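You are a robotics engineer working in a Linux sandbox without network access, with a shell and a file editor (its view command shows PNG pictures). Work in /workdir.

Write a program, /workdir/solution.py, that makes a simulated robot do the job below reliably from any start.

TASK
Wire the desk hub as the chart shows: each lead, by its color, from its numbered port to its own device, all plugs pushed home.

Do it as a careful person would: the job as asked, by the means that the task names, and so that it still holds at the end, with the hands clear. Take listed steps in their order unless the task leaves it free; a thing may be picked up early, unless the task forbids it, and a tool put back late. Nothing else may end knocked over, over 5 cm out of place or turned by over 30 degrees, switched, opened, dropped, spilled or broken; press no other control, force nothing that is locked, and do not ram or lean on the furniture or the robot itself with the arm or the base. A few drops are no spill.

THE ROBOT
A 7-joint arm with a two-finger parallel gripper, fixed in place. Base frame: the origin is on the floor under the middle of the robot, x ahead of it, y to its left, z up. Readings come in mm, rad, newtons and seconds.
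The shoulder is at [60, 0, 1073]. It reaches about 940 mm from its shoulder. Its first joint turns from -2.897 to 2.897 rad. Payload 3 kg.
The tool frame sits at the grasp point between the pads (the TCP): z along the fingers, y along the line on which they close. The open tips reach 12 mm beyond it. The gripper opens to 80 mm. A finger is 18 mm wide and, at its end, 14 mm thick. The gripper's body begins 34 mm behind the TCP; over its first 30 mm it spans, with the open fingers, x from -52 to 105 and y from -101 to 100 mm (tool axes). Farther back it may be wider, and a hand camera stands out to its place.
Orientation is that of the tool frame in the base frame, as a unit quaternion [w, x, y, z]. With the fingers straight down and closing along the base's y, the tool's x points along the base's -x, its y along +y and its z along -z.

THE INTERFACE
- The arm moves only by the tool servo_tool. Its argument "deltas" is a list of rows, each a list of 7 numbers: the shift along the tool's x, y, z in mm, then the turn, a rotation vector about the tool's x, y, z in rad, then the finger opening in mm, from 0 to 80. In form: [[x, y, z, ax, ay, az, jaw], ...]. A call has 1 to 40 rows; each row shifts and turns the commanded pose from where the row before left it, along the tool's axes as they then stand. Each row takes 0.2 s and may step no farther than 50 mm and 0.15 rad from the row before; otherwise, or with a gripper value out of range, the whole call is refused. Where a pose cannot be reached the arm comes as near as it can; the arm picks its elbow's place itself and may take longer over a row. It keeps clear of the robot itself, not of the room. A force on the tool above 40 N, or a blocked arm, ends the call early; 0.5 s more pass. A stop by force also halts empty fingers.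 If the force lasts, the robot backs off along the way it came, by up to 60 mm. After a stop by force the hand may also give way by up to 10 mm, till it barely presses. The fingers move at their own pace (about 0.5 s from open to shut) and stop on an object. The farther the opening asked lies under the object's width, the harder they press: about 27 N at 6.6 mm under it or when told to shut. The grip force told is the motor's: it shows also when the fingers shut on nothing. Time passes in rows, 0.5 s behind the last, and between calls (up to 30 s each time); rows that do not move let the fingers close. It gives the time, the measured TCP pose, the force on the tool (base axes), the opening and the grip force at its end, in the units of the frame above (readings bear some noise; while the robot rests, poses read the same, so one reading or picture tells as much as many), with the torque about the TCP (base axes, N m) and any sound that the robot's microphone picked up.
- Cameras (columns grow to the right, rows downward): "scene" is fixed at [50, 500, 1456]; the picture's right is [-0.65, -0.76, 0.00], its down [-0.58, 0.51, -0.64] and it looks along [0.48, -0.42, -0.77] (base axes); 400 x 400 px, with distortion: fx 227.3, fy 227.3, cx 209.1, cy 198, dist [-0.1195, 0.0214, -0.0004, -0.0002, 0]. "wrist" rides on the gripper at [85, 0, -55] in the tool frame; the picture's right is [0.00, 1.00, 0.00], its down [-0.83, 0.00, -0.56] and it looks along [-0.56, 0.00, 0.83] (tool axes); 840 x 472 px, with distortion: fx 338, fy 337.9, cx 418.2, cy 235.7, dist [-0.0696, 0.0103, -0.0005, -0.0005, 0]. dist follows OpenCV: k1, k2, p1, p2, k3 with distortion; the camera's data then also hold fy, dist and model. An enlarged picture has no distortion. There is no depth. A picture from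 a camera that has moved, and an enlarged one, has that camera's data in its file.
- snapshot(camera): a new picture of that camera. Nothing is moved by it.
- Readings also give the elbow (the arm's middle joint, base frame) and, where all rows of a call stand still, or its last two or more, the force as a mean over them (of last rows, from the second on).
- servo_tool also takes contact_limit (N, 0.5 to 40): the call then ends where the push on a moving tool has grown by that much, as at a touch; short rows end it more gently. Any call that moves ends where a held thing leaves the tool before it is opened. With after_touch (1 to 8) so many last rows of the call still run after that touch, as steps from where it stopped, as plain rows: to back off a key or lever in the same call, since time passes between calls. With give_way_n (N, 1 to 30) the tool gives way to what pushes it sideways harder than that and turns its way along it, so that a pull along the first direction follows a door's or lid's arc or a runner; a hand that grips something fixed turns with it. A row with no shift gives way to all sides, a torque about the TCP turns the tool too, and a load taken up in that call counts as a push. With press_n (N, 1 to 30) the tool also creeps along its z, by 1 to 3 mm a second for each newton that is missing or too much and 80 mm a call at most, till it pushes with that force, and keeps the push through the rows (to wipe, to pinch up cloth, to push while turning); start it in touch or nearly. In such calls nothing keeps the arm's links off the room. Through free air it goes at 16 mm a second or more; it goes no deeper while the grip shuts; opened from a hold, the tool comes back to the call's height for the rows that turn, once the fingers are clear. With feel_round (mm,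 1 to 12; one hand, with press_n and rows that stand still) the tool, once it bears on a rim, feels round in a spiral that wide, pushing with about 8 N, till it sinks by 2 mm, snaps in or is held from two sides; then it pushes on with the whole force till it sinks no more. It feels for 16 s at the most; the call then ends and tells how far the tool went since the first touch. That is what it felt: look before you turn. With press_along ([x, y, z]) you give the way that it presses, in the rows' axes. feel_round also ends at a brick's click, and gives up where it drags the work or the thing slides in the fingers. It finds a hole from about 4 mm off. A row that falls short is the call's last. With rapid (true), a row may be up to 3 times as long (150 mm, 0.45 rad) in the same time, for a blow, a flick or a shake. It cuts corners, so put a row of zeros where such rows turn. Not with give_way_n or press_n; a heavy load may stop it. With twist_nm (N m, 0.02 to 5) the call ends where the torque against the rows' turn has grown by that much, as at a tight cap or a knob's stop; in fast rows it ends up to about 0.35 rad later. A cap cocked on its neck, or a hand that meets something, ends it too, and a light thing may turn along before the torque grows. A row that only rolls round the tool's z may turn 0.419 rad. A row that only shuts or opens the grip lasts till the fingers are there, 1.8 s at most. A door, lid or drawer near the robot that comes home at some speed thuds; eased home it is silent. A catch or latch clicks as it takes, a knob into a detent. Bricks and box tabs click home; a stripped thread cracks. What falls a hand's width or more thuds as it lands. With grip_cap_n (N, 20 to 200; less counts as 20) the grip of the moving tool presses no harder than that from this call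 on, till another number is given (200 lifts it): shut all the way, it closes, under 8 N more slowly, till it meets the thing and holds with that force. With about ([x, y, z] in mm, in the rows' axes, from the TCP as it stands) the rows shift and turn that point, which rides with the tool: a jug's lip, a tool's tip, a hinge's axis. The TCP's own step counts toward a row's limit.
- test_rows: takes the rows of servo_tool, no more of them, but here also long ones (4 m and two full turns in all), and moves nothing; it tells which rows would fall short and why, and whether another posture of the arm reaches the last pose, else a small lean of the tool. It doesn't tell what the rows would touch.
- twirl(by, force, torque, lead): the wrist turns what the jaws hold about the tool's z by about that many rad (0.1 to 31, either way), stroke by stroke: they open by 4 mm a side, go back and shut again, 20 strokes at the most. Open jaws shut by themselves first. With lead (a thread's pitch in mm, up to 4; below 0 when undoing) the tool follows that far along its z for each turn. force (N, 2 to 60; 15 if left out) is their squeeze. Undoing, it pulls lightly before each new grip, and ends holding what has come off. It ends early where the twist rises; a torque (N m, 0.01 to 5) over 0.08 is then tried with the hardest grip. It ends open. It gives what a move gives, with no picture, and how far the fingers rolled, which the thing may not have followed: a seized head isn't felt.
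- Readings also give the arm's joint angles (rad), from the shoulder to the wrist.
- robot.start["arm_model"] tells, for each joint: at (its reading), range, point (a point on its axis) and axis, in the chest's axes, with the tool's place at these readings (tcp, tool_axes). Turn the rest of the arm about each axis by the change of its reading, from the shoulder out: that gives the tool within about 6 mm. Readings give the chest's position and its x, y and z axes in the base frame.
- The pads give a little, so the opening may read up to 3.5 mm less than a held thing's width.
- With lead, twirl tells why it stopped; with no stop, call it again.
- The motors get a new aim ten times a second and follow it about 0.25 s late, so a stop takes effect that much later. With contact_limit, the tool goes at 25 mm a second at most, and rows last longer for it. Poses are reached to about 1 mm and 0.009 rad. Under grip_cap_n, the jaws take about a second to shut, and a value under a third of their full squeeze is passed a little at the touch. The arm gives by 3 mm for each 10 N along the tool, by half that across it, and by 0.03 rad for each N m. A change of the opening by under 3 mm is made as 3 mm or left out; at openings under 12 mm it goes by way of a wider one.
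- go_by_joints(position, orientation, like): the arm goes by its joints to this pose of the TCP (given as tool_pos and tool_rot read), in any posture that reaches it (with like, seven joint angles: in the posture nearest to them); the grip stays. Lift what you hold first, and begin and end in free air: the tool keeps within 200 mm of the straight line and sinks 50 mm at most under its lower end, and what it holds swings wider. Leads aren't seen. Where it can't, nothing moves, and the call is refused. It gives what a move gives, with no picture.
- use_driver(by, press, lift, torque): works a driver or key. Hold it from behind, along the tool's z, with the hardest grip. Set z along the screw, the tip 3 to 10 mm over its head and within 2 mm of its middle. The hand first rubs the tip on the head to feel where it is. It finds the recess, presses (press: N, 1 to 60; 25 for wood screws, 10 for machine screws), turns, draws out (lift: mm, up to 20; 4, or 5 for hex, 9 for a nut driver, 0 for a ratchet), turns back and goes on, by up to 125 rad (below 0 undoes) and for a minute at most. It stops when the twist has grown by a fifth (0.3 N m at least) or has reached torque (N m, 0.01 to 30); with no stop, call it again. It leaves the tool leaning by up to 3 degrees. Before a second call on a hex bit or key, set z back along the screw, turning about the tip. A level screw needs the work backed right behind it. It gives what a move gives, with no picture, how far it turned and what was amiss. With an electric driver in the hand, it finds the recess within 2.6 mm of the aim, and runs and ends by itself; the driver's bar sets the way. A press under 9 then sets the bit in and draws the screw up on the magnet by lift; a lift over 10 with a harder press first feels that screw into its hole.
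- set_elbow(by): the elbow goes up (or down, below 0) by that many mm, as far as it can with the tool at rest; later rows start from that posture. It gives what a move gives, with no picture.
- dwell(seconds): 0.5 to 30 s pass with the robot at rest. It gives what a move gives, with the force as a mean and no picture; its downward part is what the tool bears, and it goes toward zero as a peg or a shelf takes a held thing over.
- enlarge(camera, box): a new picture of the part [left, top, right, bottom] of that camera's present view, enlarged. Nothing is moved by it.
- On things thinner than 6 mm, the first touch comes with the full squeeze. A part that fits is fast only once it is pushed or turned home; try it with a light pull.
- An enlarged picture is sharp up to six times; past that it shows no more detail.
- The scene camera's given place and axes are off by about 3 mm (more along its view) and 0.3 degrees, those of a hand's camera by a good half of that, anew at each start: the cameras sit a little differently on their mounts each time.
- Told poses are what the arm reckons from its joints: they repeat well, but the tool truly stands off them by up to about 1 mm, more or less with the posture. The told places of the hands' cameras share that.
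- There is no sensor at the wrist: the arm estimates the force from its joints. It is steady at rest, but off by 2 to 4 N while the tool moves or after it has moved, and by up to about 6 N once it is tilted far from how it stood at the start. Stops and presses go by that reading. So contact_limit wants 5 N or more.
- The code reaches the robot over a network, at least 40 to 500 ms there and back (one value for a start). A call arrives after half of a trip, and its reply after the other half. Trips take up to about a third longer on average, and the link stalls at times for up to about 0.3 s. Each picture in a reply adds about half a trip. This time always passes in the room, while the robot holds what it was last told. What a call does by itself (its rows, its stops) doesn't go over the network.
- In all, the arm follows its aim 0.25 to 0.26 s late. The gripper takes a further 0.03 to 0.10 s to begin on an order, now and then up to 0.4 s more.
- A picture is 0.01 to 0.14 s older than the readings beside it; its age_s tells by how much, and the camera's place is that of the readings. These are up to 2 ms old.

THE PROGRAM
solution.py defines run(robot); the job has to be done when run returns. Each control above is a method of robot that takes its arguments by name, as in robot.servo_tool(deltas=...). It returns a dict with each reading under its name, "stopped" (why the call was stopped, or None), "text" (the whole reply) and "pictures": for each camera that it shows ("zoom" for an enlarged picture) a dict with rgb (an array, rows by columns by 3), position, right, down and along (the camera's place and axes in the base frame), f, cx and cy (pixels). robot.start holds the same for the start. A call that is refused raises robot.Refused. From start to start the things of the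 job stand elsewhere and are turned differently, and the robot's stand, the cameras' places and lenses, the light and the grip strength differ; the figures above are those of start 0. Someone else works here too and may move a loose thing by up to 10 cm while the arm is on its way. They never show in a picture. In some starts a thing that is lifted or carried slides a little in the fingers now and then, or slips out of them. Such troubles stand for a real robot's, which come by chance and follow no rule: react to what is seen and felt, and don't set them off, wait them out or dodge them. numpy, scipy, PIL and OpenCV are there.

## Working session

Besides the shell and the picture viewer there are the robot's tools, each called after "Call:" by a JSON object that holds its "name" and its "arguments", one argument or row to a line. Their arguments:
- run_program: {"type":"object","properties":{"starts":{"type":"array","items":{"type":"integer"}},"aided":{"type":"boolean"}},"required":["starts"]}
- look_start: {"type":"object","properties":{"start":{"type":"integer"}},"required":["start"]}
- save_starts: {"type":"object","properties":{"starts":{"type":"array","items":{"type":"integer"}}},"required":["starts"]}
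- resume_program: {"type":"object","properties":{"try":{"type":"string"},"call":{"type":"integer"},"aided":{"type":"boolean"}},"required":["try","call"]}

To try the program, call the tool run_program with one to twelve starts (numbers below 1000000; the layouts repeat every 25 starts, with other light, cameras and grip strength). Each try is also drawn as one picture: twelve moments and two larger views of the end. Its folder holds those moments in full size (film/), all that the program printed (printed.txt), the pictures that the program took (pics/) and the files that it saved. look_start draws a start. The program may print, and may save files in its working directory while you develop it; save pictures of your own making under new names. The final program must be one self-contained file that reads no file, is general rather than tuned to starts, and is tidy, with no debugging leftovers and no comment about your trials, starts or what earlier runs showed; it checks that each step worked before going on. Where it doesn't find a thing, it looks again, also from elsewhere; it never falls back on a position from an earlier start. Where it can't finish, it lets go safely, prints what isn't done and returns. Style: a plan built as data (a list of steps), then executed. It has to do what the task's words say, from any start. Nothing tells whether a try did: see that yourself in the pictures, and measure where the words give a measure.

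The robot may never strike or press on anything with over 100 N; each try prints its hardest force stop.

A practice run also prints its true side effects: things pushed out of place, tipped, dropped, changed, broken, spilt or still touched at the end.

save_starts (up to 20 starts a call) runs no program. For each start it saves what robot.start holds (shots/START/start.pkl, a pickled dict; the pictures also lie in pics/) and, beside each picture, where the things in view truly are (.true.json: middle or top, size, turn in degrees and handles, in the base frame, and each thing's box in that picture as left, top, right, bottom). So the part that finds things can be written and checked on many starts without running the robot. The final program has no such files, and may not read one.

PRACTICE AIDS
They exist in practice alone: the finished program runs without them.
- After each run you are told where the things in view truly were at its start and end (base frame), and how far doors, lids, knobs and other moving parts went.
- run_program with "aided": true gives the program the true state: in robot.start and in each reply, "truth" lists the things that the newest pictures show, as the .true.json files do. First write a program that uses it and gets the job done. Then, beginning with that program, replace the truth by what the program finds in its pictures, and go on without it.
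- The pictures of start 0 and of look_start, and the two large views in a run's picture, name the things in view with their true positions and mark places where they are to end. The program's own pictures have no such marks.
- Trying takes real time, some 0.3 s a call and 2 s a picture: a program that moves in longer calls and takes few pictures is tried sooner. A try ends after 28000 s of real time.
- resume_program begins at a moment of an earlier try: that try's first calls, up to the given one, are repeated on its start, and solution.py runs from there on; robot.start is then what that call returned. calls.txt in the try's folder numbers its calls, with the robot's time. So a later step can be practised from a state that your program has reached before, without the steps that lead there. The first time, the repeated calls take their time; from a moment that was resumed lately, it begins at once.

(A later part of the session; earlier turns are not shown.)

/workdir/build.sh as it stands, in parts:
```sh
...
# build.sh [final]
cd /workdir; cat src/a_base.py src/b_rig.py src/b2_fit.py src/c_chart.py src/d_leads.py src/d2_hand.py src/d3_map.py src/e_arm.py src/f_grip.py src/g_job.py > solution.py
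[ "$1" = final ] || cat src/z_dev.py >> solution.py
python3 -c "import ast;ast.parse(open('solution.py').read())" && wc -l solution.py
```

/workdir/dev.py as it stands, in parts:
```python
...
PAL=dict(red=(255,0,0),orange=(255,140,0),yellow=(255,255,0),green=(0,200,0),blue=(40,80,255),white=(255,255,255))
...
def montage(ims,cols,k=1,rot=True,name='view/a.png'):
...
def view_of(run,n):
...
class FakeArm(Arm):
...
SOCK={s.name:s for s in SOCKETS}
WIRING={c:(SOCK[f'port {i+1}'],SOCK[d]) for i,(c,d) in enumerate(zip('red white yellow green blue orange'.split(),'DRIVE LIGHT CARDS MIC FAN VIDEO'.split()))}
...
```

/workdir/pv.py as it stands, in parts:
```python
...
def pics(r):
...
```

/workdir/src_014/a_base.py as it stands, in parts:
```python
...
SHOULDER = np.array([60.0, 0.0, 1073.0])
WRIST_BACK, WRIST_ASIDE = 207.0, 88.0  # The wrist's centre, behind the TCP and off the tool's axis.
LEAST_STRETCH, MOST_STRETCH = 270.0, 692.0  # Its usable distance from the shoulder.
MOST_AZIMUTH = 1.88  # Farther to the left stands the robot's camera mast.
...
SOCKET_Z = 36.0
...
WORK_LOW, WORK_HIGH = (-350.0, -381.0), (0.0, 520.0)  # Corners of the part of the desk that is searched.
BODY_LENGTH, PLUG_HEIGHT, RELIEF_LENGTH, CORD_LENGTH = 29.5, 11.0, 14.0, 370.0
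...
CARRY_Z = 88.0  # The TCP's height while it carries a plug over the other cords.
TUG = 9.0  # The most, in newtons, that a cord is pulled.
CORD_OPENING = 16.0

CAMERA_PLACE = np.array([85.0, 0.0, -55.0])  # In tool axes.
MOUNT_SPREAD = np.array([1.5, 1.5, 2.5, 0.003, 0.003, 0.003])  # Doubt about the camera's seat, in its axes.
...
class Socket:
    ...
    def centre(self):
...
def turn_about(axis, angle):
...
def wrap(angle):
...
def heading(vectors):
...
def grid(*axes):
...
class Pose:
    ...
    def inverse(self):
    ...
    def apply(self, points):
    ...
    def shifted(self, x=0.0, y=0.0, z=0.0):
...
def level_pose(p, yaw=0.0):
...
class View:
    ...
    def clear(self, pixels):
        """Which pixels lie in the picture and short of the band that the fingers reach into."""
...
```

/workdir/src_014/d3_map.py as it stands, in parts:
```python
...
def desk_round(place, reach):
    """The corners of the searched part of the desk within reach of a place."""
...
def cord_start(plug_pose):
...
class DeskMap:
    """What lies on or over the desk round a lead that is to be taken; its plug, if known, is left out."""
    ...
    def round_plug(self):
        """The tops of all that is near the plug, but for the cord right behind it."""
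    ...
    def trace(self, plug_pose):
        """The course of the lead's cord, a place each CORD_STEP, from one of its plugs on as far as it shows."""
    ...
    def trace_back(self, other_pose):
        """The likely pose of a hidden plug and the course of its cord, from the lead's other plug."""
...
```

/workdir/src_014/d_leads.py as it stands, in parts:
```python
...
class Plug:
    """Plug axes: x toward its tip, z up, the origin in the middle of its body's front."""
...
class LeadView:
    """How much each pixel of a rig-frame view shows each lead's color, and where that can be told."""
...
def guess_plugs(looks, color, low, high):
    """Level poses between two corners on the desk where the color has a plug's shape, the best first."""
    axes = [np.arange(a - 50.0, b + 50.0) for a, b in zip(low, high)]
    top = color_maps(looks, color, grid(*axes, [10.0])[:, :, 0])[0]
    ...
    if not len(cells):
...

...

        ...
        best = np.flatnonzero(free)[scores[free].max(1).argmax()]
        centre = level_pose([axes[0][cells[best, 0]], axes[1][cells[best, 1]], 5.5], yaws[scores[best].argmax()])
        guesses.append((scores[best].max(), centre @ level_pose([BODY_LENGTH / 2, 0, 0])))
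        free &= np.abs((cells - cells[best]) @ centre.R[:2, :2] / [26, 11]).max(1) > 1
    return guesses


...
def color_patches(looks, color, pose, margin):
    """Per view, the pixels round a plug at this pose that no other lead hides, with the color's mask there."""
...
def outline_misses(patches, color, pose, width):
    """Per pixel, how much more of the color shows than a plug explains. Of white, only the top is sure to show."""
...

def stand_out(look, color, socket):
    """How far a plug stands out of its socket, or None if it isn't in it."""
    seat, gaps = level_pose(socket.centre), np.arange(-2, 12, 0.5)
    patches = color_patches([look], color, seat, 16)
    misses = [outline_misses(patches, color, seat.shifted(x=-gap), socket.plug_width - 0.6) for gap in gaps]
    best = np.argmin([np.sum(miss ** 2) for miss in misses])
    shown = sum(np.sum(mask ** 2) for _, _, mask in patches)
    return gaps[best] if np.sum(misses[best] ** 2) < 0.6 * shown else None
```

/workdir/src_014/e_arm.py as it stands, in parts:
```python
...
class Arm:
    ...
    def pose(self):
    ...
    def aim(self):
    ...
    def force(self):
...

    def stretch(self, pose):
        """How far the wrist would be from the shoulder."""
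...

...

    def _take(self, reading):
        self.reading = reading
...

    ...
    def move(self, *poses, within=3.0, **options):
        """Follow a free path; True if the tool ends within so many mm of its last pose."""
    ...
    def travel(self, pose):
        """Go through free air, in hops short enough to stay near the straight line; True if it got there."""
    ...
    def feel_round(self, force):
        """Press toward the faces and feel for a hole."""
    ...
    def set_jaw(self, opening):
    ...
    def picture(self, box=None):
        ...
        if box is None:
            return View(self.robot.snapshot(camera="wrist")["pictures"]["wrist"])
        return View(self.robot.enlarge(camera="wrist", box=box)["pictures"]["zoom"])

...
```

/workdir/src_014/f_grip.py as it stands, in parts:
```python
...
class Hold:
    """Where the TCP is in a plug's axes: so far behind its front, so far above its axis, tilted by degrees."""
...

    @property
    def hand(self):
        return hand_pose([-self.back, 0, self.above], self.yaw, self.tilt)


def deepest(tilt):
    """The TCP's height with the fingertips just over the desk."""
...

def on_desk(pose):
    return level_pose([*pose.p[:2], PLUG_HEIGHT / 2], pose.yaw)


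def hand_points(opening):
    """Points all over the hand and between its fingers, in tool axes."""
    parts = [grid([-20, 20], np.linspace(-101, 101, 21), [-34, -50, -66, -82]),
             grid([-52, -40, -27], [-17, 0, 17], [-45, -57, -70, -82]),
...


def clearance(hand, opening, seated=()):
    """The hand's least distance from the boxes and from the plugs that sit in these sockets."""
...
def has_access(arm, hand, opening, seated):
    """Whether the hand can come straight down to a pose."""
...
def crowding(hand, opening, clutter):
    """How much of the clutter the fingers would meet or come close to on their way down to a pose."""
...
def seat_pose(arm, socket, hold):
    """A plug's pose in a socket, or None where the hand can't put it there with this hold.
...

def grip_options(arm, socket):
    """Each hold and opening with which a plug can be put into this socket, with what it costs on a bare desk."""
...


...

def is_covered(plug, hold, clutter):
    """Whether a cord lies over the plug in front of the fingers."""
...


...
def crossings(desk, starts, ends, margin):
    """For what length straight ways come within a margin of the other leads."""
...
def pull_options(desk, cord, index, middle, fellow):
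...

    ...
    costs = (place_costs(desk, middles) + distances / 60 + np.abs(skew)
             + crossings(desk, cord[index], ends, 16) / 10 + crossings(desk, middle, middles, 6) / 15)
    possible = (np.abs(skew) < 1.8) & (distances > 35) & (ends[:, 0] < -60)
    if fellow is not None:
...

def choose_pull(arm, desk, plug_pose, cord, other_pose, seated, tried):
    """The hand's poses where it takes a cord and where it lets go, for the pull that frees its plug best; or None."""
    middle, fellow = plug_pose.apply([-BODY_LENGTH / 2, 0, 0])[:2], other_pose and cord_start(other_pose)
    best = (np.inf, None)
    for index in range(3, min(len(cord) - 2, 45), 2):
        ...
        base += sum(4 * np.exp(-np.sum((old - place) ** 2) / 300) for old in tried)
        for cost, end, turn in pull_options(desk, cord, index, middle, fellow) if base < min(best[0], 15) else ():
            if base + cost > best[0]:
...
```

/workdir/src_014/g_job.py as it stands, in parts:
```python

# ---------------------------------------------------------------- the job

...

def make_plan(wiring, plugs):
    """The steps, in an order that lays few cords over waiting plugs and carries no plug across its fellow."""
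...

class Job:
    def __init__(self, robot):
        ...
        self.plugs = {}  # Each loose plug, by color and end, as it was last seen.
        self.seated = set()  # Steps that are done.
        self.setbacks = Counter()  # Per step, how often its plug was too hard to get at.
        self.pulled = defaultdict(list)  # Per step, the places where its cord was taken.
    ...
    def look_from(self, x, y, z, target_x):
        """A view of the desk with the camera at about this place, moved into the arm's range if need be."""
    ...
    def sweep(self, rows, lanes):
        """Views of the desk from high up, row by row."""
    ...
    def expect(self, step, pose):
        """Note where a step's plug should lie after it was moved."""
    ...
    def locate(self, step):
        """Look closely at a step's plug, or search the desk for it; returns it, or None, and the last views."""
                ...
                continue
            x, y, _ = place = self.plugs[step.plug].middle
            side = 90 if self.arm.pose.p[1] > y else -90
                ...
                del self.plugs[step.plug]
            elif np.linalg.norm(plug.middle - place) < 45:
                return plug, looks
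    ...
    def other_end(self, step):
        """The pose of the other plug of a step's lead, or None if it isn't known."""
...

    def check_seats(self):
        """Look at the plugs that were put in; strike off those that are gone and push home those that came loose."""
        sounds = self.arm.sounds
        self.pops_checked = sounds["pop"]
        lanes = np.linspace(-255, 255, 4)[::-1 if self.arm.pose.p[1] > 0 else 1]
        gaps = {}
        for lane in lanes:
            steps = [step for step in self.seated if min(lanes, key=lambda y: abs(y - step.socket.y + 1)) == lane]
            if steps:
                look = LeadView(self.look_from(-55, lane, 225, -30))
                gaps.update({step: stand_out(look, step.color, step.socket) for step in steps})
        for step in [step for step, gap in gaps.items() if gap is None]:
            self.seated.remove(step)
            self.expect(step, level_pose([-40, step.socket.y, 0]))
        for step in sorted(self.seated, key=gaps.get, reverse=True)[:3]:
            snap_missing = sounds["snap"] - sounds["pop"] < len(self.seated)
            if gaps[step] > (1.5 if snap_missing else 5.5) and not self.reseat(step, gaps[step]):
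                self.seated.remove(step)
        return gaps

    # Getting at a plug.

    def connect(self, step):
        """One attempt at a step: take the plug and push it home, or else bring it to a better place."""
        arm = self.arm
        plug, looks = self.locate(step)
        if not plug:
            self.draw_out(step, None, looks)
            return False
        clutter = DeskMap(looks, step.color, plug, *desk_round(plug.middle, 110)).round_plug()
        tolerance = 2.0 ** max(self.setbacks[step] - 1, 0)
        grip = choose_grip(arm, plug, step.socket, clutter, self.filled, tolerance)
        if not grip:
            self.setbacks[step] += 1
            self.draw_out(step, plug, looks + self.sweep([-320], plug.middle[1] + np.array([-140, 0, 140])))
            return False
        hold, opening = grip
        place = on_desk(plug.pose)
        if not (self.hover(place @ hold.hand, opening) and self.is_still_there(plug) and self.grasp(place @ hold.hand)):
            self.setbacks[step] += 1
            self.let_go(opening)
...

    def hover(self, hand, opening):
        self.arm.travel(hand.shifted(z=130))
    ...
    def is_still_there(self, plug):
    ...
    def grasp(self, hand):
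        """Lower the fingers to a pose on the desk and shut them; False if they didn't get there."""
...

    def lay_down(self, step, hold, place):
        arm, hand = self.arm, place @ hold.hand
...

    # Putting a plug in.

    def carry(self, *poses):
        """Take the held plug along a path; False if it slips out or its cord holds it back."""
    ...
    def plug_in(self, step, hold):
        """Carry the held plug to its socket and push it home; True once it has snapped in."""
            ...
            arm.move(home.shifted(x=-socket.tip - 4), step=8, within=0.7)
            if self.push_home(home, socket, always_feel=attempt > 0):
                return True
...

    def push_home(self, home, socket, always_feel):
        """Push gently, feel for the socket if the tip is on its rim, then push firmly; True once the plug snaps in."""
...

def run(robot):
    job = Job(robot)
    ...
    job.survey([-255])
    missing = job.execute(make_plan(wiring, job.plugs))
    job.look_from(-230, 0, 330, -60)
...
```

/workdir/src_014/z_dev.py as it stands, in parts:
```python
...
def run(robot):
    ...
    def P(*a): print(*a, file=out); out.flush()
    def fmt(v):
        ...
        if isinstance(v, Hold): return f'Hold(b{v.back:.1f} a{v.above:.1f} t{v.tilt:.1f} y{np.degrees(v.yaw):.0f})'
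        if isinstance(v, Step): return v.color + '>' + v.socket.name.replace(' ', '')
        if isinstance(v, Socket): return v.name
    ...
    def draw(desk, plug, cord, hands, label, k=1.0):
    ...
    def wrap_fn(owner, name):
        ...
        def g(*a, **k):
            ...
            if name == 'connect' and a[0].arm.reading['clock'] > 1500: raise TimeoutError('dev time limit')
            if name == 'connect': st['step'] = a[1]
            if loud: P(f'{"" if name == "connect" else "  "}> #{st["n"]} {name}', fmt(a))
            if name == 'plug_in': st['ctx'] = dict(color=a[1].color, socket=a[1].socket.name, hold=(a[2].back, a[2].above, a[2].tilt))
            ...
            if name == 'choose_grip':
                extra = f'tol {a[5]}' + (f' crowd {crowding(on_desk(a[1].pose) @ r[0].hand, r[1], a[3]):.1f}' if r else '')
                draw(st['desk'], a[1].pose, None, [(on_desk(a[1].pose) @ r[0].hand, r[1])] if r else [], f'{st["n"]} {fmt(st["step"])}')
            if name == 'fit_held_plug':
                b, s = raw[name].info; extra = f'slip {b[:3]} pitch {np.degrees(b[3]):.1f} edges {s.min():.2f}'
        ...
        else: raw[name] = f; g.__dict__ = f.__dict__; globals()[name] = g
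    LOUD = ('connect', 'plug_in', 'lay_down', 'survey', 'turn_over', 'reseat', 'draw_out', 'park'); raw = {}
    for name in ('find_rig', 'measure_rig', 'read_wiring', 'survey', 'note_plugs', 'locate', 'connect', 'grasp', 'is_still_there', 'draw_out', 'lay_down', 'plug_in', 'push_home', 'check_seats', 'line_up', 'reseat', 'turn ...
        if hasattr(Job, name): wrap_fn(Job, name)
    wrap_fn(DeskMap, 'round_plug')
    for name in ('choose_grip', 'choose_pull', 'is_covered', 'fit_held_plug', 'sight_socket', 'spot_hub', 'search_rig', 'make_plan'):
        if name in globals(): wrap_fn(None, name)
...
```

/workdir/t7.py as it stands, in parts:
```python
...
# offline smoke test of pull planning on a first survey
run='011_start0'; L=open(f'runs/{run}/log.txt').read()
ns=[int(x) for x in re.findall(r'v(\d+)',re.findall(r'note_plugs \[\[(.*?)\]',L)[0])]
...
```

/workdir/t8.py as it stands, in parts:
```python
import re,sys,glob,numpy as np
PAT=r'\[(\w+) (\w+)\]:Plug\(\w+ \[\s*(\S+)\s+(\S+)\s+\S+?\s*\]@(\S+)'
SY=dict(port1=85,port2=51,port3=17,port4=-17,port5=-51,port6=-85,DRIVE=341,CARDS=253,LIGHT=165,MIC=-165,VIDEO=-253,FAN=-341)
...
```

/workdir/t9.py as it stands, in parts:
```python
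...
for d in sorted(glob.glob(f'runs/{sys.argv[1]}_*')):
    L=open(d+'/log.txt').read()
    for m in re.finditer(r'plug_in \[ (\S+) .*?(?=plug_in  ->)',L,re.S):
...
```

```bash
cd /workdir && cat > ed.py <<'EOF'
def sub(f,a,b):
    f='/workdir/src/'+f; s=open(f).read(); assert s.count(a)==1,(f,a,s.count(a)); open(f,'w').write(s.replace(a,b))
def cut(f,a,b,new):
    f='/workdir/src/'+f; s=open(f).read(); assert s.count(a)==1,(f,a); i=s.index(a); j=s.index(b,i) if b else len(s); open(f,'w').write(s[:i]+new+s[j:])
EOF
python3 - <<'EOF'
from ed import *
sub('a_base.py','''LEAST_STRETCH, MOST''','''UPPER_ARM, FOREARM = 326.6, 392.8
MOST_WRIST_BEND = 0.33  # How far the tool can point outward from the forearm's line.
LEAST_STRETCH, MOST''')
cut('e_arm.py','    def stretch(','    def _take','''    def _shoulder_from_wrist(self, pose):
        """How far the shoulder would be behind the wrist along the tool's axis, and off that axis."""
        *across, along = (self.frame @ pose).inverse().apply(SHOULDER)
        return -along - WRIST_BACK, np.hypot(*across) - WRIST_ASIDE

    def stretch(self, pose):
        return np.hypot(*self._shoulder_from_wrist(pose))

    def reaches(self, pose, spare=0.0):
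        """Whether the arm gets to a pose with its elbow up, clear of the mast and of its wrist's stops."""
        hand, stretch = self.frame @ pose, self.stretch(pose)
        if not LEAST_STRETCH < stretch < MOST_STRETCH - spare:
            return False
        behind, aside = self._shoulder_from_wrist(pose)
        forearm = np.arccos((FOREARM ** 2 + stretch ** 2 - UPPER_ARM ** 2) / (2 * FOREARM * stretch))
        azimuth = heading(hand.apply([0, 0, -WRIST_BACK]) - SHOULDER)
        return (forearm - np.arctan2(aside, behind) < MOST_WRIST_BEND and azimuth < MOST_AZIMUTH
                and -2.6 < wrap(azimuth - hand.yaw) < 1.9)

''')
sub('f_grip.py','grid([-20, 20], np.linspace(-101, 101, 21), [-34, -50, -66, -82])','grid([-20, -10, 0, 10, 20], np.linspace(-101, 101, 21), [-34, -50, -66, -82])')
cut('d_leads.py','def stand_out',None,'''def stand_out(look, color, socket):
    """How far a plug stands out of its socket, counting its skew as well; None if it isn't in it."""
    patches = color_patches([look], color, level_pose(socket.centre), 16)
    options = list(product(np.arange(-2, 12, 0.5), (0, -5, 5, -10, 10)))
    poses = [level_pose(socket.centre - [gap, 0, 0], np.radians(skew)) for gap, skew in options]
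    misses = [np.sum(outline_misses(patches, color, pose, socket.plug_width - 0.6) ** 2) for pose in poses]
    gap, skew = options[np.argmin(misses)]
    shown = sum(np.sum(mask ** 2) for _, _, mask in patches)
    stand_out.info = gap, skew, min(misses) / (shown + 1e-9)
    return gap + max(abs(skew) - 5, 0) if min(misses) < 0.6 * shown else None
''')
EOF
cat > t11.py <<'EOF'
from dev import *
lanes=np.linspace(-255,255,4)
for d in sorted(glob.glob('runs/014_*')):
    run=d[5:]; L=open(d+'/log.txt').read()
    for m in list(re.finditer(r'#(\d+) check_seats  -> \{(.*?)\}',L)):
        n=int(m[1]); P=pv.pics(run); out=[]
        ks=[k for k in P if k<=n and P[k][1]['kind']=='snapshot'][-4:]
        looks={}
        for k in ks:
            v=view_of(run,k)
            if abs(v.pose.p[2]-225)<25 or 1: looks[k]=v
        for c,so,g in re.findall(r'(\w+)>(\w+):(\S+)',m[2]):
            s=SOCK[so.replace('port','port ')]; lane=min(lanes,key=lambda y:abs(y-s.y+1))
            k=min(looks,key=lambda k:abs(looks[k].pose.p[1]-lane)+(n-k)*.1)
            if not isinstance(looks[k],LeadView): looks[k].lv=getattr(looks[k],'lv',None) or LeadView(looks[k])
            r=stand_out(looks[k].lv,c,s); i=stand_out.info
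            if g=='None' or r is None or r>3 or i[1] or i[2]>.35: out.append(f'{c}>{so} {g}->{r} sk{i[1]} q{i[2]:.2f}')
        print(run[9:],n,'; '.join(out))
EOF
time python3 t11.py
```

```text
0 634 blue>FAN 1.00->1.5 sk-5 q0.02; orange>VIDEO None->7.5 sk-10 q0.08; red>port1 0.50->1.5 sk-5 q0.08; yellow>port3 0.00->7.0 sk-10 q0.04; white>port2 2.00->2.5 sk-5 q0.03; white>LIGHT 2.00->2.0 sk-5 q0.03; red>DRIVE -2.00->5.5 sk10 q0.05
10 660 orange>VIDEO 1.50->2.5 sk-5 q0.07; blue>FAN 0.50->1.5 sk-5 q0.02; blue>port5 1.50->1.0 sk-5 q0.04; white>LIGHT 1.50->1.5 sk-5 q0.04; white>port2 2.00->3.0 sk-5 q0.03; yellow>port3 0.50->1.5 sk-5 q0.07; red>DRIVE None->3.0 sk10 q0.45
10 717 white>LIGHT 1.00->1.0 sk-5 q0.04; white>port2 2.00->3.0 sk-5 q0.03; yellow>port3 0.50->1.5 sk-5 q0.06; blue>port5 1.00->1.0 sk-5 q0.05; blue>FAN 1.00->2.0 sk-5 q0.03
11 538 red>DRIVE 0.50->1.5 sk5 q0.03; white>port2 2.50->3.0 sk-5 q0.01; orange>VIDEO 2.00->3.0 sk-5 q0.02
15 519 
17 548 
2 547 red>DRIVE None->None sk10 q244580239547.20; red>port1 None->None sk-10 q235246877576.44; green>port4 1.50->2.0 sk5 q0.03; orange>VIDEO -2.00->7.5 sk-10 q0.06
2 664 green>port4 1.50->2.0 sk5 q0.03; orange>VIDEO -2.00->8.0 sk-10 q0.05; blue>FAN 1.50->2.5 sk-5 q0.06
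4 520 red>DRIVE None->None sk10 q247896050991.71; red>port1 11.50->11.5 sk-5 q0.30
4 774 yellow>CARDS 6.00->6.5 sk5 q0.06; red>DRIVE None->None sk10 q248341526729.71
4 844 
5 492 orange>VIDEO 3.00->3.5 sk-5 q0.05; white>port2 2.50->4.0 sk-5 q0.04
7 693 red>DRIVE None->4.0 sk10 q0.26; orange>VIDEO 2.00->3.0 sk-5 q0.06
8 468 blue>FAN 0.50->1.5 sk-5 q0.05; orange>VIDEO None->None sk-10 q189686780720.75; orange>port6 2.50->2.0 sk5 q0.03; red>port1 1.50->1.5 sk-5 q0.03; red>DRIVE None->3.0 sk10 q0.29
8 626 red>port1 1.00->1.5 sk-5 q0.03; orange>port6 2.50->2.0 sk5 q0.02
9 640 orange>VIDEO -2.00->7.0 sk-10 q0.07; red>DRIVE 1.00->2.0 sk5 q0.03
real	0m25.682s
user	0m24.648s
sys	0m0.759s
```

```bash
cd /workdir && cat > t12.py <<'EOF'
from dev import *
for R in sys.argv[1:]:
    rows=[]
    for d in sorted(glob.glob(f'runs/{R}_*')):
        E=[e for e in pickle.load(open(d+'/log.pkl','rb')) if e.get('truth')]; last={}
        for e in E:
            fr=Pose(*e['frame'])
            for t in e['truth']:
                if t['name'].endswith('plug'): last[t['name']]=(fr.inverse().apply(t['centre']),np.degrees(wrap(np.radians(t.get('yaw',0)+90)-fr.yaw)),t.get('tilt'))
        for k,(p,y,tl) in last.items():
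            if p[2]>28: rows.append((d.split('start')[1],k[:-5],p[0],p[2],y,tl))
    a=np.array([r[2:5] for r in rows]); print(R,len(a),'x',np.percentile(a[:,0],[5,50,95]).round(1),'|yaw|',np.percentile(abs(a[:,2]),[50,80,90,97]).round(1))
    print('  ','; '.join('%s %s x%.1f z%.1f y%.0f t%s'%r for r in rows if abs(r[4])>3.5 or r[2]<-19))
EOF
python3 t12.py 011 014
```

```text
011 102 x [-17.8 -16.  -14.8] |yaw| [0.1 1.1 2.1 4.9]
   0 green wide x-15.4 z35.8 y-5 t91; 0 orange small x-16.4 z34.8 y-8 t92; 17 green small x-17.8 z35.9 y-6 t91; 17 blue small x-15.8 z35.9 y-4 t91; 2 red small x-17.0 z35.7 y4 t90; 6 red small x-17.5 z36.0 y9 t90; 8 blue wide x-14.9 z35.6 y4 t91; 9 yellow wide x-15.9 z35.0 y-4 t92
014 129 x [-18.  -16.  -14.3] |yaw| [0.9 1.4 3.  8.9]
   0 red small x-16.9 z35.9 y11 t90; 0 yellow wide x-16.4 z34.9 y-4 t92; 0 orange small x-17.2 z34.9 y-10 t92; 14 yellow small x-17.1 z34.7 y-6 t93; 14 white wide x-15.7 z34.7 y-4 t92; 2 orange small x-18.1 z35.6 y-9 t91; 5 orange small x-19.5 z35.6 y-5 t92; 7 orange small x-18.0 z36.3 y-9 t90; 8 red wide x-15.6 z35.7 y-4 t90; 8 orange wide x-16.3 z34.7 y4 t91; 8 orange small x-17.6 z34.7 y-4 t92; 9 orange small x-17.1 z34.9 y-11 t92
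```

```bash
cd /workdir && python3 - <<'EOF'
from ed import *
sub('d_leads.py','(0, -5, 5, -10, 10)','(0, -5, 5, -10, 10, -17, 17)')
sub('d_leads.py','''    stand_out.info = gap, skew, min(misses) / (shown + 1e-9)
    return gap + max(abs(skew) - 5, 0) if min(misses) < 0.6 * shown else None''','''    stand_out.info = gap, skew, min(misses) / (shown + 1e-9)
    return gap + max(abs(skew) - 5, 0) if min(misses) < 0.22 * shown else None''')
cut('f_grip.py','def grip_options','def is_covered','''def grip_options(width):
    """Each hold and opening for a plug, with what it costs on a bare desk."""
    for back, tilt, yaw, gap in product((15, 17, 20, 23, 26, 28, 30), TILTS, (0, -12, 12), (6, 10, 14)):
        cost = abs(back - 20) / 5 + abs(tilt - 20) / 10 + abs(yaw) / 6 + (14 - gap) / 8
        yield cost, low_hold(back, tilt, np.radians(yaw)), width + gap + 0.3 * abs(yaw)


def choose_grip(arm, plug_pose, width, clutter, seated, suits):
    """The best hold on a loose plug that suits its purpose, with its opening and crowding; None if there is none."""
    grips = [(cost, hold, opening, crowding(plug_pose @ hold.hand, opening, clutter))
             for cost, hold, opening in grip_options(width)]
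    for _, hold, opening, crowd in sorted(grips, key=lambda grip: grip[0] + 3 * grip[3]):
        if suits(replace(hold, yaw=0.0)) and has_access(arm, plug_pose @ hold.hand, opening, seated):
            return hold, opening, crowd
    return None


''')
sub('f_grip.py','def on_desk(pose):','''def low_hold(back, tilt, yaw=0.0):
    return Hold(back, deepest(tilt) - PLUG_HEIGHT / 2, tilt, yaw)


def on_desk(pose):''')
sub('a_base.py','CORD_OPENING = 16.0\n','CORD_OPENING = 16.0\nTILTS = (4, 9, 14, 20, 25, 29)  # Of the fingers on a plug, in degrees.\n')
sub('f_grip.py','''             + crossings(desk, cord[index], ends, 16) / 10 + crossings(desk, middle, middles, 6) / 15)
    possible = (np.abs(skew) < 1.8) & (distances > 35) & (ends[:, 0] < -60)''','''             + crossings(desk, cord[index], ends, 20) / 10 + crossings(desk, middle, middles, 6) / 15)
    possible = (np.abs(skew) < 1.8) & (distances > 35) & (ends[:, 0] < -60) & (crossings(desk, cord[index], ends, 12) == 0)''')
sub('f_grip.py','best = (np.inf, None)','best = (22.0, None)')
sub('f_grip.py','if base < min(best[0], 15) else','if base < best[0] else')

cut('g_job.py','# ---------------------------------------------------------------- the job','class Job:','''# ---------------------------------------------------------------- the plan


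@dataclass(frozen=True)
class Connect:
    """Push a lead's plug home in a socket."""
    color: str
    socket: Socket

    def __str__(self):
        return f"{self.color} lead into {self.socket.name}"

    @property
    def plug(self):
        return self.color, self.socket.end


@dataclass(frozen=True)
class SetAside:
    """Lay the plug of a later step where no cord will come to lie on it."""
    step: Connect
    place: Pose


def future_cord(sockets):
    """The places over which a lead will run once it joins two sockets."""
    t, (a, b) = np.linspace(0, 1, 60)[:, None], (cord_start(level_pose(s.centre)) for s in sockets)
    arcs = [a + (b - a) * t * t * (3 - 2 * t) - 4 * t * (1 - t) * [depth, 0] for depth in range(20, 200, 10)]
    arc = min(arcs, key=lambda arc: abs(np.linalg.norm(np.diff(arc, axis=0), axis=1).sum() - CORD_LENGTH))
    return np.vstack([np.linspace(a * [0, 1], a, 8, endpoint=False), arc, np.linspace(b, b * [0, 1], 8)[1:]])


def hindrance(cord, plug):
    """How much a cord would hinder taking a plug; most where it runs along it."""
    x, y, _ = plug.pose.inverse().apply(np.c_[cord, np.zeros(len(cord))]).T
    lengths = np.hypot(np.gradient(x), np.gradient(y)) + 2 * np.abs(np.gradient(x))
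    return np.sum(lengths * np.exp(-((x + 18) / 32) ** 2 - (y / 28) ** 2)) / 50


def order_steps(wiring, plugs):
    """The connections, in an order that lays few cords over waiting plugs and carries no plug across its fellow."""
    covers = {(a, b): sum(hindrance(future_cord(wiring[a]), plug) for plug in plugs.values() if plug.color == b)
              for a, b in permutations(wiring, 2)}
    steps = []
    for color in min(permutations(wiring), key=lambda order: sum(covers[pair] for pair in combinations(order, 2))):
        right, left = sorted(wiring[color], key=lambda socket: socket.y)
        ys = [plug.pose.p[1] for plug in plugs.values() if plug.color == color] or [0]
        leftward = left.y + right.y > 2 * np.mean(ys)
        steps += [Connect(color, socket) for socket in ((left, right) if leftward else (right, left))]
    return steps


def half_lead(pose):
    """The places that a loose plug and the straight cord behind it cover."""
    parts = grid([0, -15, -30], [-7, 7], [0]), grid(np.arange(-40, -200, -8), [0], [0])
    return pose.apply(np.vstack([part.reshape(-1, 3) for part in parts]))[:, :2]


def nearest(points, others):
    return np.linalg.norm(np.reshape(points, (-1, 1, 2)) - np.reshape(others, (-1, 2)), axis=-1).min(initial=np.inf)


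def swung(pose, socket):
    """A loose plug's pose once the lead's other end is in a socket: it stays where it is, but turns away from there."""
    away = middle_of(pose) - socket.centre
    bend = np.arccos(min(np.linalg.norm(away[:2]) / (CORD_LENGTH + 100), 1))
    yaw = np.sign(away[1]) * max(abs(heading(away)) - bend, 0)
    return pose_about(middle_of(pose), np.clip(yaw, -1.5, 1.5))


def place_options(arm, step, pose, other_socket, cords, others):
    """Where a step's plug may wait for its turn, with the cost of each place.

    By then these cords are laid, the other loose plugs have these poses, and the lead's other end may be in a socket.
    """
    lying, waiting = [half_lead(other) for other in others], [middle_of(other)[:2] for other in others]
    middles = grid(np.arange(-225, -50, 15), pose.p[1] + np.arange(-120, 121, 15), [PLUG_HEIGHT / 2]).reshape(-1, 3)
    options = []
    for place in [pose] + [pose_about(middle, np.clip(pose.yaw, -0.3, 0.3)) for middle in middles if middle[1] > -335]:
        middle = middle_of(place)[:2]
        cost = (max((54 if other_socket else 42) - nearest(middle, cords), 0) ** 2 / 40
                + max(34 - nearest(middle, lying), 0) ** 2 / 40 + max(30 - nearest(half_lead(place), waiting), 0) / 5)
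        if place is not pose:
            cost += 1.5 + np.linalg.norm(place.p - pose.p) / 100 + max(-195 - middle[0], 0) / 20
        options.append((cost, place))
    holds = [low_hold(back, tilt) for back, tilt in product((20, 28), TILTS)]
    holds = [hold for hold in holds if seat_pose(arm, step.socket, hold)]

    def can_take(place):
        poses = [place, swung(place, other_socket).shifted(x=15)] if other_socket else [place]
        return all(any(has_access(arm, taken @ hold.hand, 24, ()) for hold in holds) for taken in poses)

    best = sorted(options[1:], key=lambda option: option[0])[:70]
    return [(options[0][0] + 8 * (not can_take(pose)), pose)] + [option for option in best if can_take(option[1])]


def plan_asides(arm, steps, plugs):
    """Which plugs have to be moved first, and where to, so that each lies free when its turn comes."""
    poses, asides = {key: on_desk(plug.pose) for key, plug in plugs.items()}, []
    leads = list(zip(steps[::2], steps[1::2]))
    for turn, lead in reversed(list(enumerate(leads))):
        if any(step.plug not in poses for step in lead):
            continue
        cords = [future_cord([step.socket for step in earlier]) for earlier in leads[:turn]]
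        others = [pose for key, pose in poses.items() if key[0] != lead[0].color]
        now = [poses[step.plug] for step in lead]
        side = np.sign(now[0].inverse().apply(now[1].p)[1])

        def cost(pair):
            (cost_a, a), (cost_b, b) = pair
            spacing = min(side * a.inverse().apply(middle_of(b))[1], -side * b.inverse().apply(middle_of(a))[1])
            return cost_a + cost_b + max(50 - spacing, 0) ** 2 / 30 + max(np.linalg.norm(a.p - b.p) - 110, 0) / 15

        pair = min(product(*(place_options(arm, step, pose, socket, cords, others)
                             for step, pose, socket in zip(lead, now, (None, lead[0].socket)))), key=cost)
        moves = [(nearest(middle_of(place)[:2], half_lead(now[1 - i])), SetAside(lead[i], place))
                 for i, (_, place) in enumerate(pair) if place is not now[i]]
        for _, aside in sorted(moves, key=lambda move: -move[0]):
            asides.append(aside)
            poses[aside.step.plug] = aside.place
    return asides


def make_plan(arm, wiring, plugs):
    steps = order_steps(wiring, plugs)
    return plan_asides(arm, steps, plugs) + steps


# ---------------------------------------------------------------- the job


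''')
sub('d_leads.py','''
    @property
    def middle(self):
        return self.pose.apply([-BODY_LENGTH / 2, 0, 0])
''','''

def middle_of(plug_pose):
    return plug_pose.apply([-BODY_LENGTH / 2, 0, 0])


def pose_about(middle, yaw):
    """The pose of a level plug with its middle at this point."""
    return level_pose(middle, yaw) @ level_pose([BODY_LENGTH / 2, 0, 0])
''')
sub('d_leads.py','''        centre = level_pose([axes[0][cells[best, 0]], axes[1][cells[best, 1]], 5.5], yaws[scores[best].argmax()])
        guesses.append((scores[best].max(), centre @ level_pose([BODY_LENGTH / 2, 0, 0])))
        free &= np.abs((cells - cells[best]) @ centre.R[:2, :2] / [26, 11]).max(1) > 1''','''        pose = pose_about([axes[0][cells[best, 0]], axes[1][cells[best, 1]], PLUG_HEIGHT / 2], yaws[scores[best].argmax()])
        guesses.append((scores[best].max(), pose))
        free &= np.abs((cells - cells[best]) @ pose.R[:2, :2] / [26, 11]).max(1) > 1''')
sub('f_grip.py','plug_pose.apply([-BODY_LENGTH / 2, 0, 0])[:2]','middle_of(plug_pose)[:2]')
sub('g_job.py','place = self.plugs[step.plug].middle','place = middle_of(self.plugs[step.plug].pose)')
sub('g_job.py','np.linalg.norm(plug.middle - place)','np.linalg.norm(middle_of(plug.pose) - place)')
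sub('g_job.py','''        self.seated = set()  # Steps that are done.
''','''        self.pushed = set()  # Steps whose plug has been at its socket.
        self.seated = set()  # Those of them that are done.
''')
cut('g_job.py','    def check_seats(self):','    def hover(','''    def check_seats(self):
        """Look at the plugs that were put in; strike off those that are gone and push home those that came loose."""
        sounds = self.arm.sounds
        self.pops_checked = sounds["pop"]
        lanes = np.linspace(-255, 255, 4)[::-1 if self.arm.pose.p[1] > 0 else 1]
        gaps = {}
        for lane in lanes:
            steps = [step for step in self.pushed if min(lanes, key=lambda y: abs(y - step.socket.y + 1)) == lane]
            if steps:
                look = LeadView(self.look_from(-55, lane, 225, -30))
                gaps.update({step: stand_out(look, step.color, step.socket) for step in steps})
        present = {step for step, gap in gaps.items() if gap is not None}
        for step in self.seated - present:
            self.expect(step, level_pose([-40, step.socket.y, 0]))
        self.seated = present
        for step in sorted(present, key=gaps.get, reverse=True)[:3]:
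            snap_missing = sounds["snap"] - sounds["pop"] < len(self.seated)
            if gaps[step] > (1.5 if snap_missing else 5.5):
                self.reseat(step, min(gaps[step], 8))
        return gaps

    # The steps.

    def set_aside(self, aside):
        """One attempt at moving a plug to its waiting place; True if it is seen to lie there already."""
        step, place = aside.step, aside.place
        plug, looks = self.locate(step)
        if plug and np.linalg.norm(middle_of(plug.pose) - middle_of(place)) < 22:
            return True
        taken = self.take(step, plug, looks, lambda hold: has_access(self.arm, place @ hold.hand, 28, self.filled))
        if taken:
            self.lay_down(step, taken[0], place, SHIFT_Z)
        return False

    def connect(self, step):
        """One attempt at a connection: take the plug and push it home, or else bring it to a better place."""
        taken = self.take(step, *self.locate(step), lambda hold: seat_pose(self.arm, step.socket, hold))
        if not taken:
            return False
        hold, place = taken
        if not self.plug_in(step, hold):
            self.lay_down(step, hold, place, CARRY_Z)
            return False
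        self.seated.add(step)
        del self.plugs[step.plug]
        self.let_go(step.socket.plug_width + 5)
        return True

    # Getting at a plug.

    def take(self, step, plug, looks, suits):
        """Grip a plug with a hold that suits; returns the hold and the plug's pose, or None with the hand clear."""
        arm, width = self.arm, step.socket.plug_width
        if not plug:
            self.draw_out(step, None, looks)
            return None
        place, middle = on_desk(plug.pose), middle_of(plug.pose)
        clutter = DeskMap(looks, step.color, plug, *desk_round(middle, 110)).round_plug()
        grip = choose_grip(arm, place, width, clutter, self.filled, suits)
        if not grip or grip[2] > 1.5 * (1 + len(self.pulled[step])) or self.setbacks[step] % 3 == 2:
            looks = looks + self.sweep([-320], middle[1] + np.array([-140, 0, 140]))
            if self.draw_out(step, plug, looks) or not grip:
                self.setbacks[step] = 0
                return None
        hold, opening, _ = grip
        if self.hover(place @ hold.hand, opening) and self.is_still_there(plug) and self.grasp(place @ hold.hand):
            x, _, z = place.inverse().apply(arm.pose.p)
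            hold = Hold(-x, z, hold.tilt)
            if self.holds(width):
                if is_covered(plug, hold, clutter):
                    place = place @ level_pose([-32, 0, 0])
                    arm.push(arm.aim.shifted(*place.R @ [-32, 0, 1.5]), step=8, contact_limit=TUG)
                return hold, place
            if self.holds(PLUG_HEIGHT):
                self.turn_over(step, hold, place)
        self.setbacks[step] += 1
        self.let_go(opening, warily=True)
        return None

    def draw_out(self, step, plug, looks):
        """Pull a plug by its cord to where it can be taken; False if no way is free.

        A plug that is hidden is traced from the lead's other end.
        """
        arm, other = self.arm, self.other_end(step)
        if not plug and not other:
            return False
        desk = DeskMap(looks, step.color, plug, WORK_LOW, WORK_HIGH)
        pose, cord = (plug.pose, desk.trace(plug.pose)) if plug else desk.trace_back(other)
        pull = choose_pull(arm, desk, pose, cord, other, self.filled, self.pulled[step])
        if not pull:
            return False
        start, end = pull
        self.pulled[step].append(start.apply([0, 0, 12])[:2])
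        if self.hover(start, CORD_OPENING) and self.grasp(start) and 0.8 < arm.width < 7:
            arm.push(start.shifted(z=8), end.shifted(z=8), step=5, contact_limit=0.8 * TUG)
            self.expect(step, on_desk(arm.pose) @ on_desk(start).inverse() @ pose)
            arm.push(arm.aim.shifted(z=-5), contact_limit=6)
        self.let_go(CORD_OPENING, warily=True)
        return True

''')
cut('g_job.py','    def lay_down(','    # Putting a plug in.','''    def lay_down(self, step, hold, place, height):
        """Carry the held plug to a place, with the TCP at this height, and let it go there."""
        arm, hand = self.arm, place @ hold.hand
        if arm.width > 1:
            self.carry(arm.aim.shifted(z=height - arm.aim.p[2]), hand.shifted(z=height - hand.p[2]))
            arm.push(arm.aim.shifted(z=hand.p[2] + 0.5 - arm.aim.p[2]), step=4, contact_limit=6)
        self.expect(step, arm.pose @ hold.hand.inverse())
        self.let_go(max(arm.width + 8, 14))

    def turn_over(self, step, hold, place):
        """Tip a plug that stands on its edge onto its face, by letting it go aslant just over the desk."""
        arm, over = self.arm, place.shifted(z=44)
        aslant = over @ Pose(np.zeros(3), turn_about(0, (-1) ** self.setbacks[step] * np.radians(47))) @ hold.hand
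        if clearance(aslant, 30, self.filled) > 5:
            arm.move(over @ hold.hand, aslant, step=12, contact_limit=TUG)
        arm.set_jaw(30)
        arm.move(over.shifted(z=30) @ hold.hand)

    def let_go(self, opening, warily=False):
        """Open the fingers and draw the hand up and away from the faces; warily where a cord may have caught on them."""
        arm, limit = self.arm, {"contact_limit": 20} if warily else {}
        arm.set_jaw(max(opening, arm.width))
        up = arm.aim.shifted(x=-8 if arm.aim.p[2] > SOCKET_Z else 0, z=30)
        arm.move(up, step=10, **limit)
        arm.move(Pose(np.array([min(up.p[0] - 20, -70), up.p[1], 150]), up.R), **limit)
        arm.set_jaw(80)

''')
sub('g_job.py','''            if self.push_home(home, socket, always_feel=attempt > 0):''','''            self.pushed.add(step)
            if self.push_home(home, feel=attempt == 2):''')
cut('g_job.py','    def push_home(','def run(robot)','''    def push_home(self, home, feel):
        """Push the held plug straight in, after feeling for the socket if so told; True once it snaps."""
        arm, snaps, rest = self.arm, self.arm.sounds["snap"], self.arm.force[0]
        if feel:
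            arm.feel_round(10)
        for depth in (6, 11):
            push = max(rest - arm.force[0], 0)
            if push < 27:
                arm.push(Pose(np.r_[home.p[0] + depth, arm.aim.p[1:]], home.R), step=2, contact_limit=32 - push)
            if arm.sounds["snap"] > snaps:
                break
        if arm.force[0] < -7:
            arm.push(arm.aim.shifted(x=0.17 * (arm.force[0] + 5)))
        return arm.sounds["snap"] > snaps

    def reseat(self, step, gap):
        """Take a plug that stands out of its socket and push it home."""
        arm, hold, opening = self.arm, Hold(26, 8, 29), step.socket.plug_width + 5
        home = (seat_pose(arm, step.socket, hold) or level_pose(step.socket.centre)) @ hold.hand
        arm.travel(home.shifted(x=-45, z=110))
        arm.jaw = opening
        if arm.move(home.shifted(x=-gap - 5, z=35)) and arm.move(home.shifted(x=-gap), step=4, contact_limit=6):
            arm.set_jaw(0)
            if self.holds(step.socket.plug_width):
                self.push_home(home, feel=False)
        self.let_go(opening)

    def execute(self, plan):
        """Go through the plan, coming back to connections that failed or came undone; returns those still open."""
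        for aside in (step for step in plan if isinstance(step, SetAside)):
            any(self.set_aside(aside) for _ in range(3))
        waiting = connections = [step for step in plan if isinstance(step, Connect)]
        failures = Counter()
        for _ in range(2 * len(connections)):
            step = min(waiting, key=failures.__getitem__)
            done = any(self.connect(step) for _ in range(4))
            failures[step] += not done
            if not done or self.arm.sounds["pop"] > self.pops_checked or len(self.seated) == len(connections):
                self.check_seats()
            waiting = [step for step in connections if step not in self.seated]
            if all(failures[step] >= 3 for step in waiting):
                break
        return waiting


''')
sub('g_job.py','make_plan(wiring, job.plugs)','make_plan(job.arm, wiring, job.plugs)')
sub('a_base.py','TUG = 9.0','SHIFT_Z = 30.0  # Its height while it sets a plug aside.\nTUG = 9.0')
sub('z_dev.py',"if isinstance(v, Step): return","if isinstance(v, SetAside): return f'{fmt(v.step)} to {fmt(v.place)}'\n        if callable(v): return ''\n        if isinstance(v, Connect): return")
sub('z_dev.py',"v[:12]","v[:24]")
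sub('z_dev.py',"if name == 'connect': st['step'] = a[1]","if name in ('connect', 'set_aside'): st['step'] = getattr(a[1], 'step', a[1])")
sub('z_dev.py','''{"" if name == "connect" else "  "}''','''{"" if name in ("connect", "set_aside") else "  "}''')
cut('z_dev.py',"                extra = f'tol {a[5]}'","            if name == 'fit_held_plug'","""                draw(st['desk'], a[1], None, [(a[1] @ r[0].hand, r[1])] if r else [], f'{st["n"]} {fmt(st["step"])}')
            if name == 'stand_out':
                P('    seat', a[1], a[2].name, np.round(raw[name].info, 2).tolist()); return r
""")
sub('z_dev.py',"'draw_out', 'park'); raw","'draw_out', 'set_aside'); raw")
sub('z_dev.py',"'carry', 'park')","'carry', 'set_aside')")
sub('z_dev.py',"'sight_socket', 'spot_hub'","'sight_socket', 'stand_out', 'spot_hub'")
EOF
./build.sh; cat > t13.py <<'EOF'
from dev import *
PAT=r'\[(\w+) (\w+)\]:Plug\(\w+ \[\s*(\S+)\s+(\S+)\s+\S+?\s*\]@(\S+)'
ims=[]
for run in sys.argv[1:]:
    run=run if '_' in run else '014_start'+run
    L=open(f'runs/{run}/log.txt').read(); L0=L[:L.index('make_plan')]
    plugs={(c,e):Plug(c,level_pose([float(x),float(y),5.5],np.radians(float(a))),15,0) for c,e,x,y,a in re.findall(PAT,L0)}
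    n=int(re.search(r'#(\d+) make_plan',L)[1]); P=pv.pics(run); arm=FakeArm(Pose(*P[max(k for k in P if k<=n)][1]['frame']))
    t=time.time(); plan=make_plan(arm,WIRING,plugs); t=time.time()-t
    k=.56; im=np.zeros((int(440*k),int(880*k),3),np.uint8)+50; f=lambda q:np.int32(np.stack([(470-np.asarray(q)[...,1])*k,(15-np.asarray(q)[...,0])*k],-1))
    cv2.polylines(im,[f([[0,-390],[-360,-390],[-360,470]])],False,(120,120,120))
    for c in WIRING: cv2.polylines(im,[f(future_cord(WIRING[c]))],False,tuple(int(v*.55+20) for v in PAL[c]))
    box=lambda p:f(p.apply([[0,8,0],[0,-8,0],[-29.5,-8,0],[-29.5,8,0]]))
    fin={key:p.pose for key,p in plugs.items()}
    for s in plan:
        if isinstance(s,SetAside): cv2.polylines(im,[box(fin[s.step.plug])],True,PAL[s.step.color]); fin[s.step.plug]=s.place
    for (c,e),p in fin.items(): cv2.fillPoly(im,[box(p)],PAL[c]); cv2.polylines(im,[f(p.apply([[0,0,0],[-200,0,0]]))],False,PAL[c])
    cv2.putText(im,run[9:]+' '+''.join(s.color[0] for s in plan[-12::2])+f' {len(plan)-12} {t:.1f}s',(4,im.shape[0]-6),0,.5,(255,255,255)); ims.append(im)
montage(ims,3,rot=False)
EOF
python3 t13.py 0 2 4 5 7 8 9 10 11 14 15 17 011_start1 011_start3 011_start6
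```

```text
1628 solution.py
```

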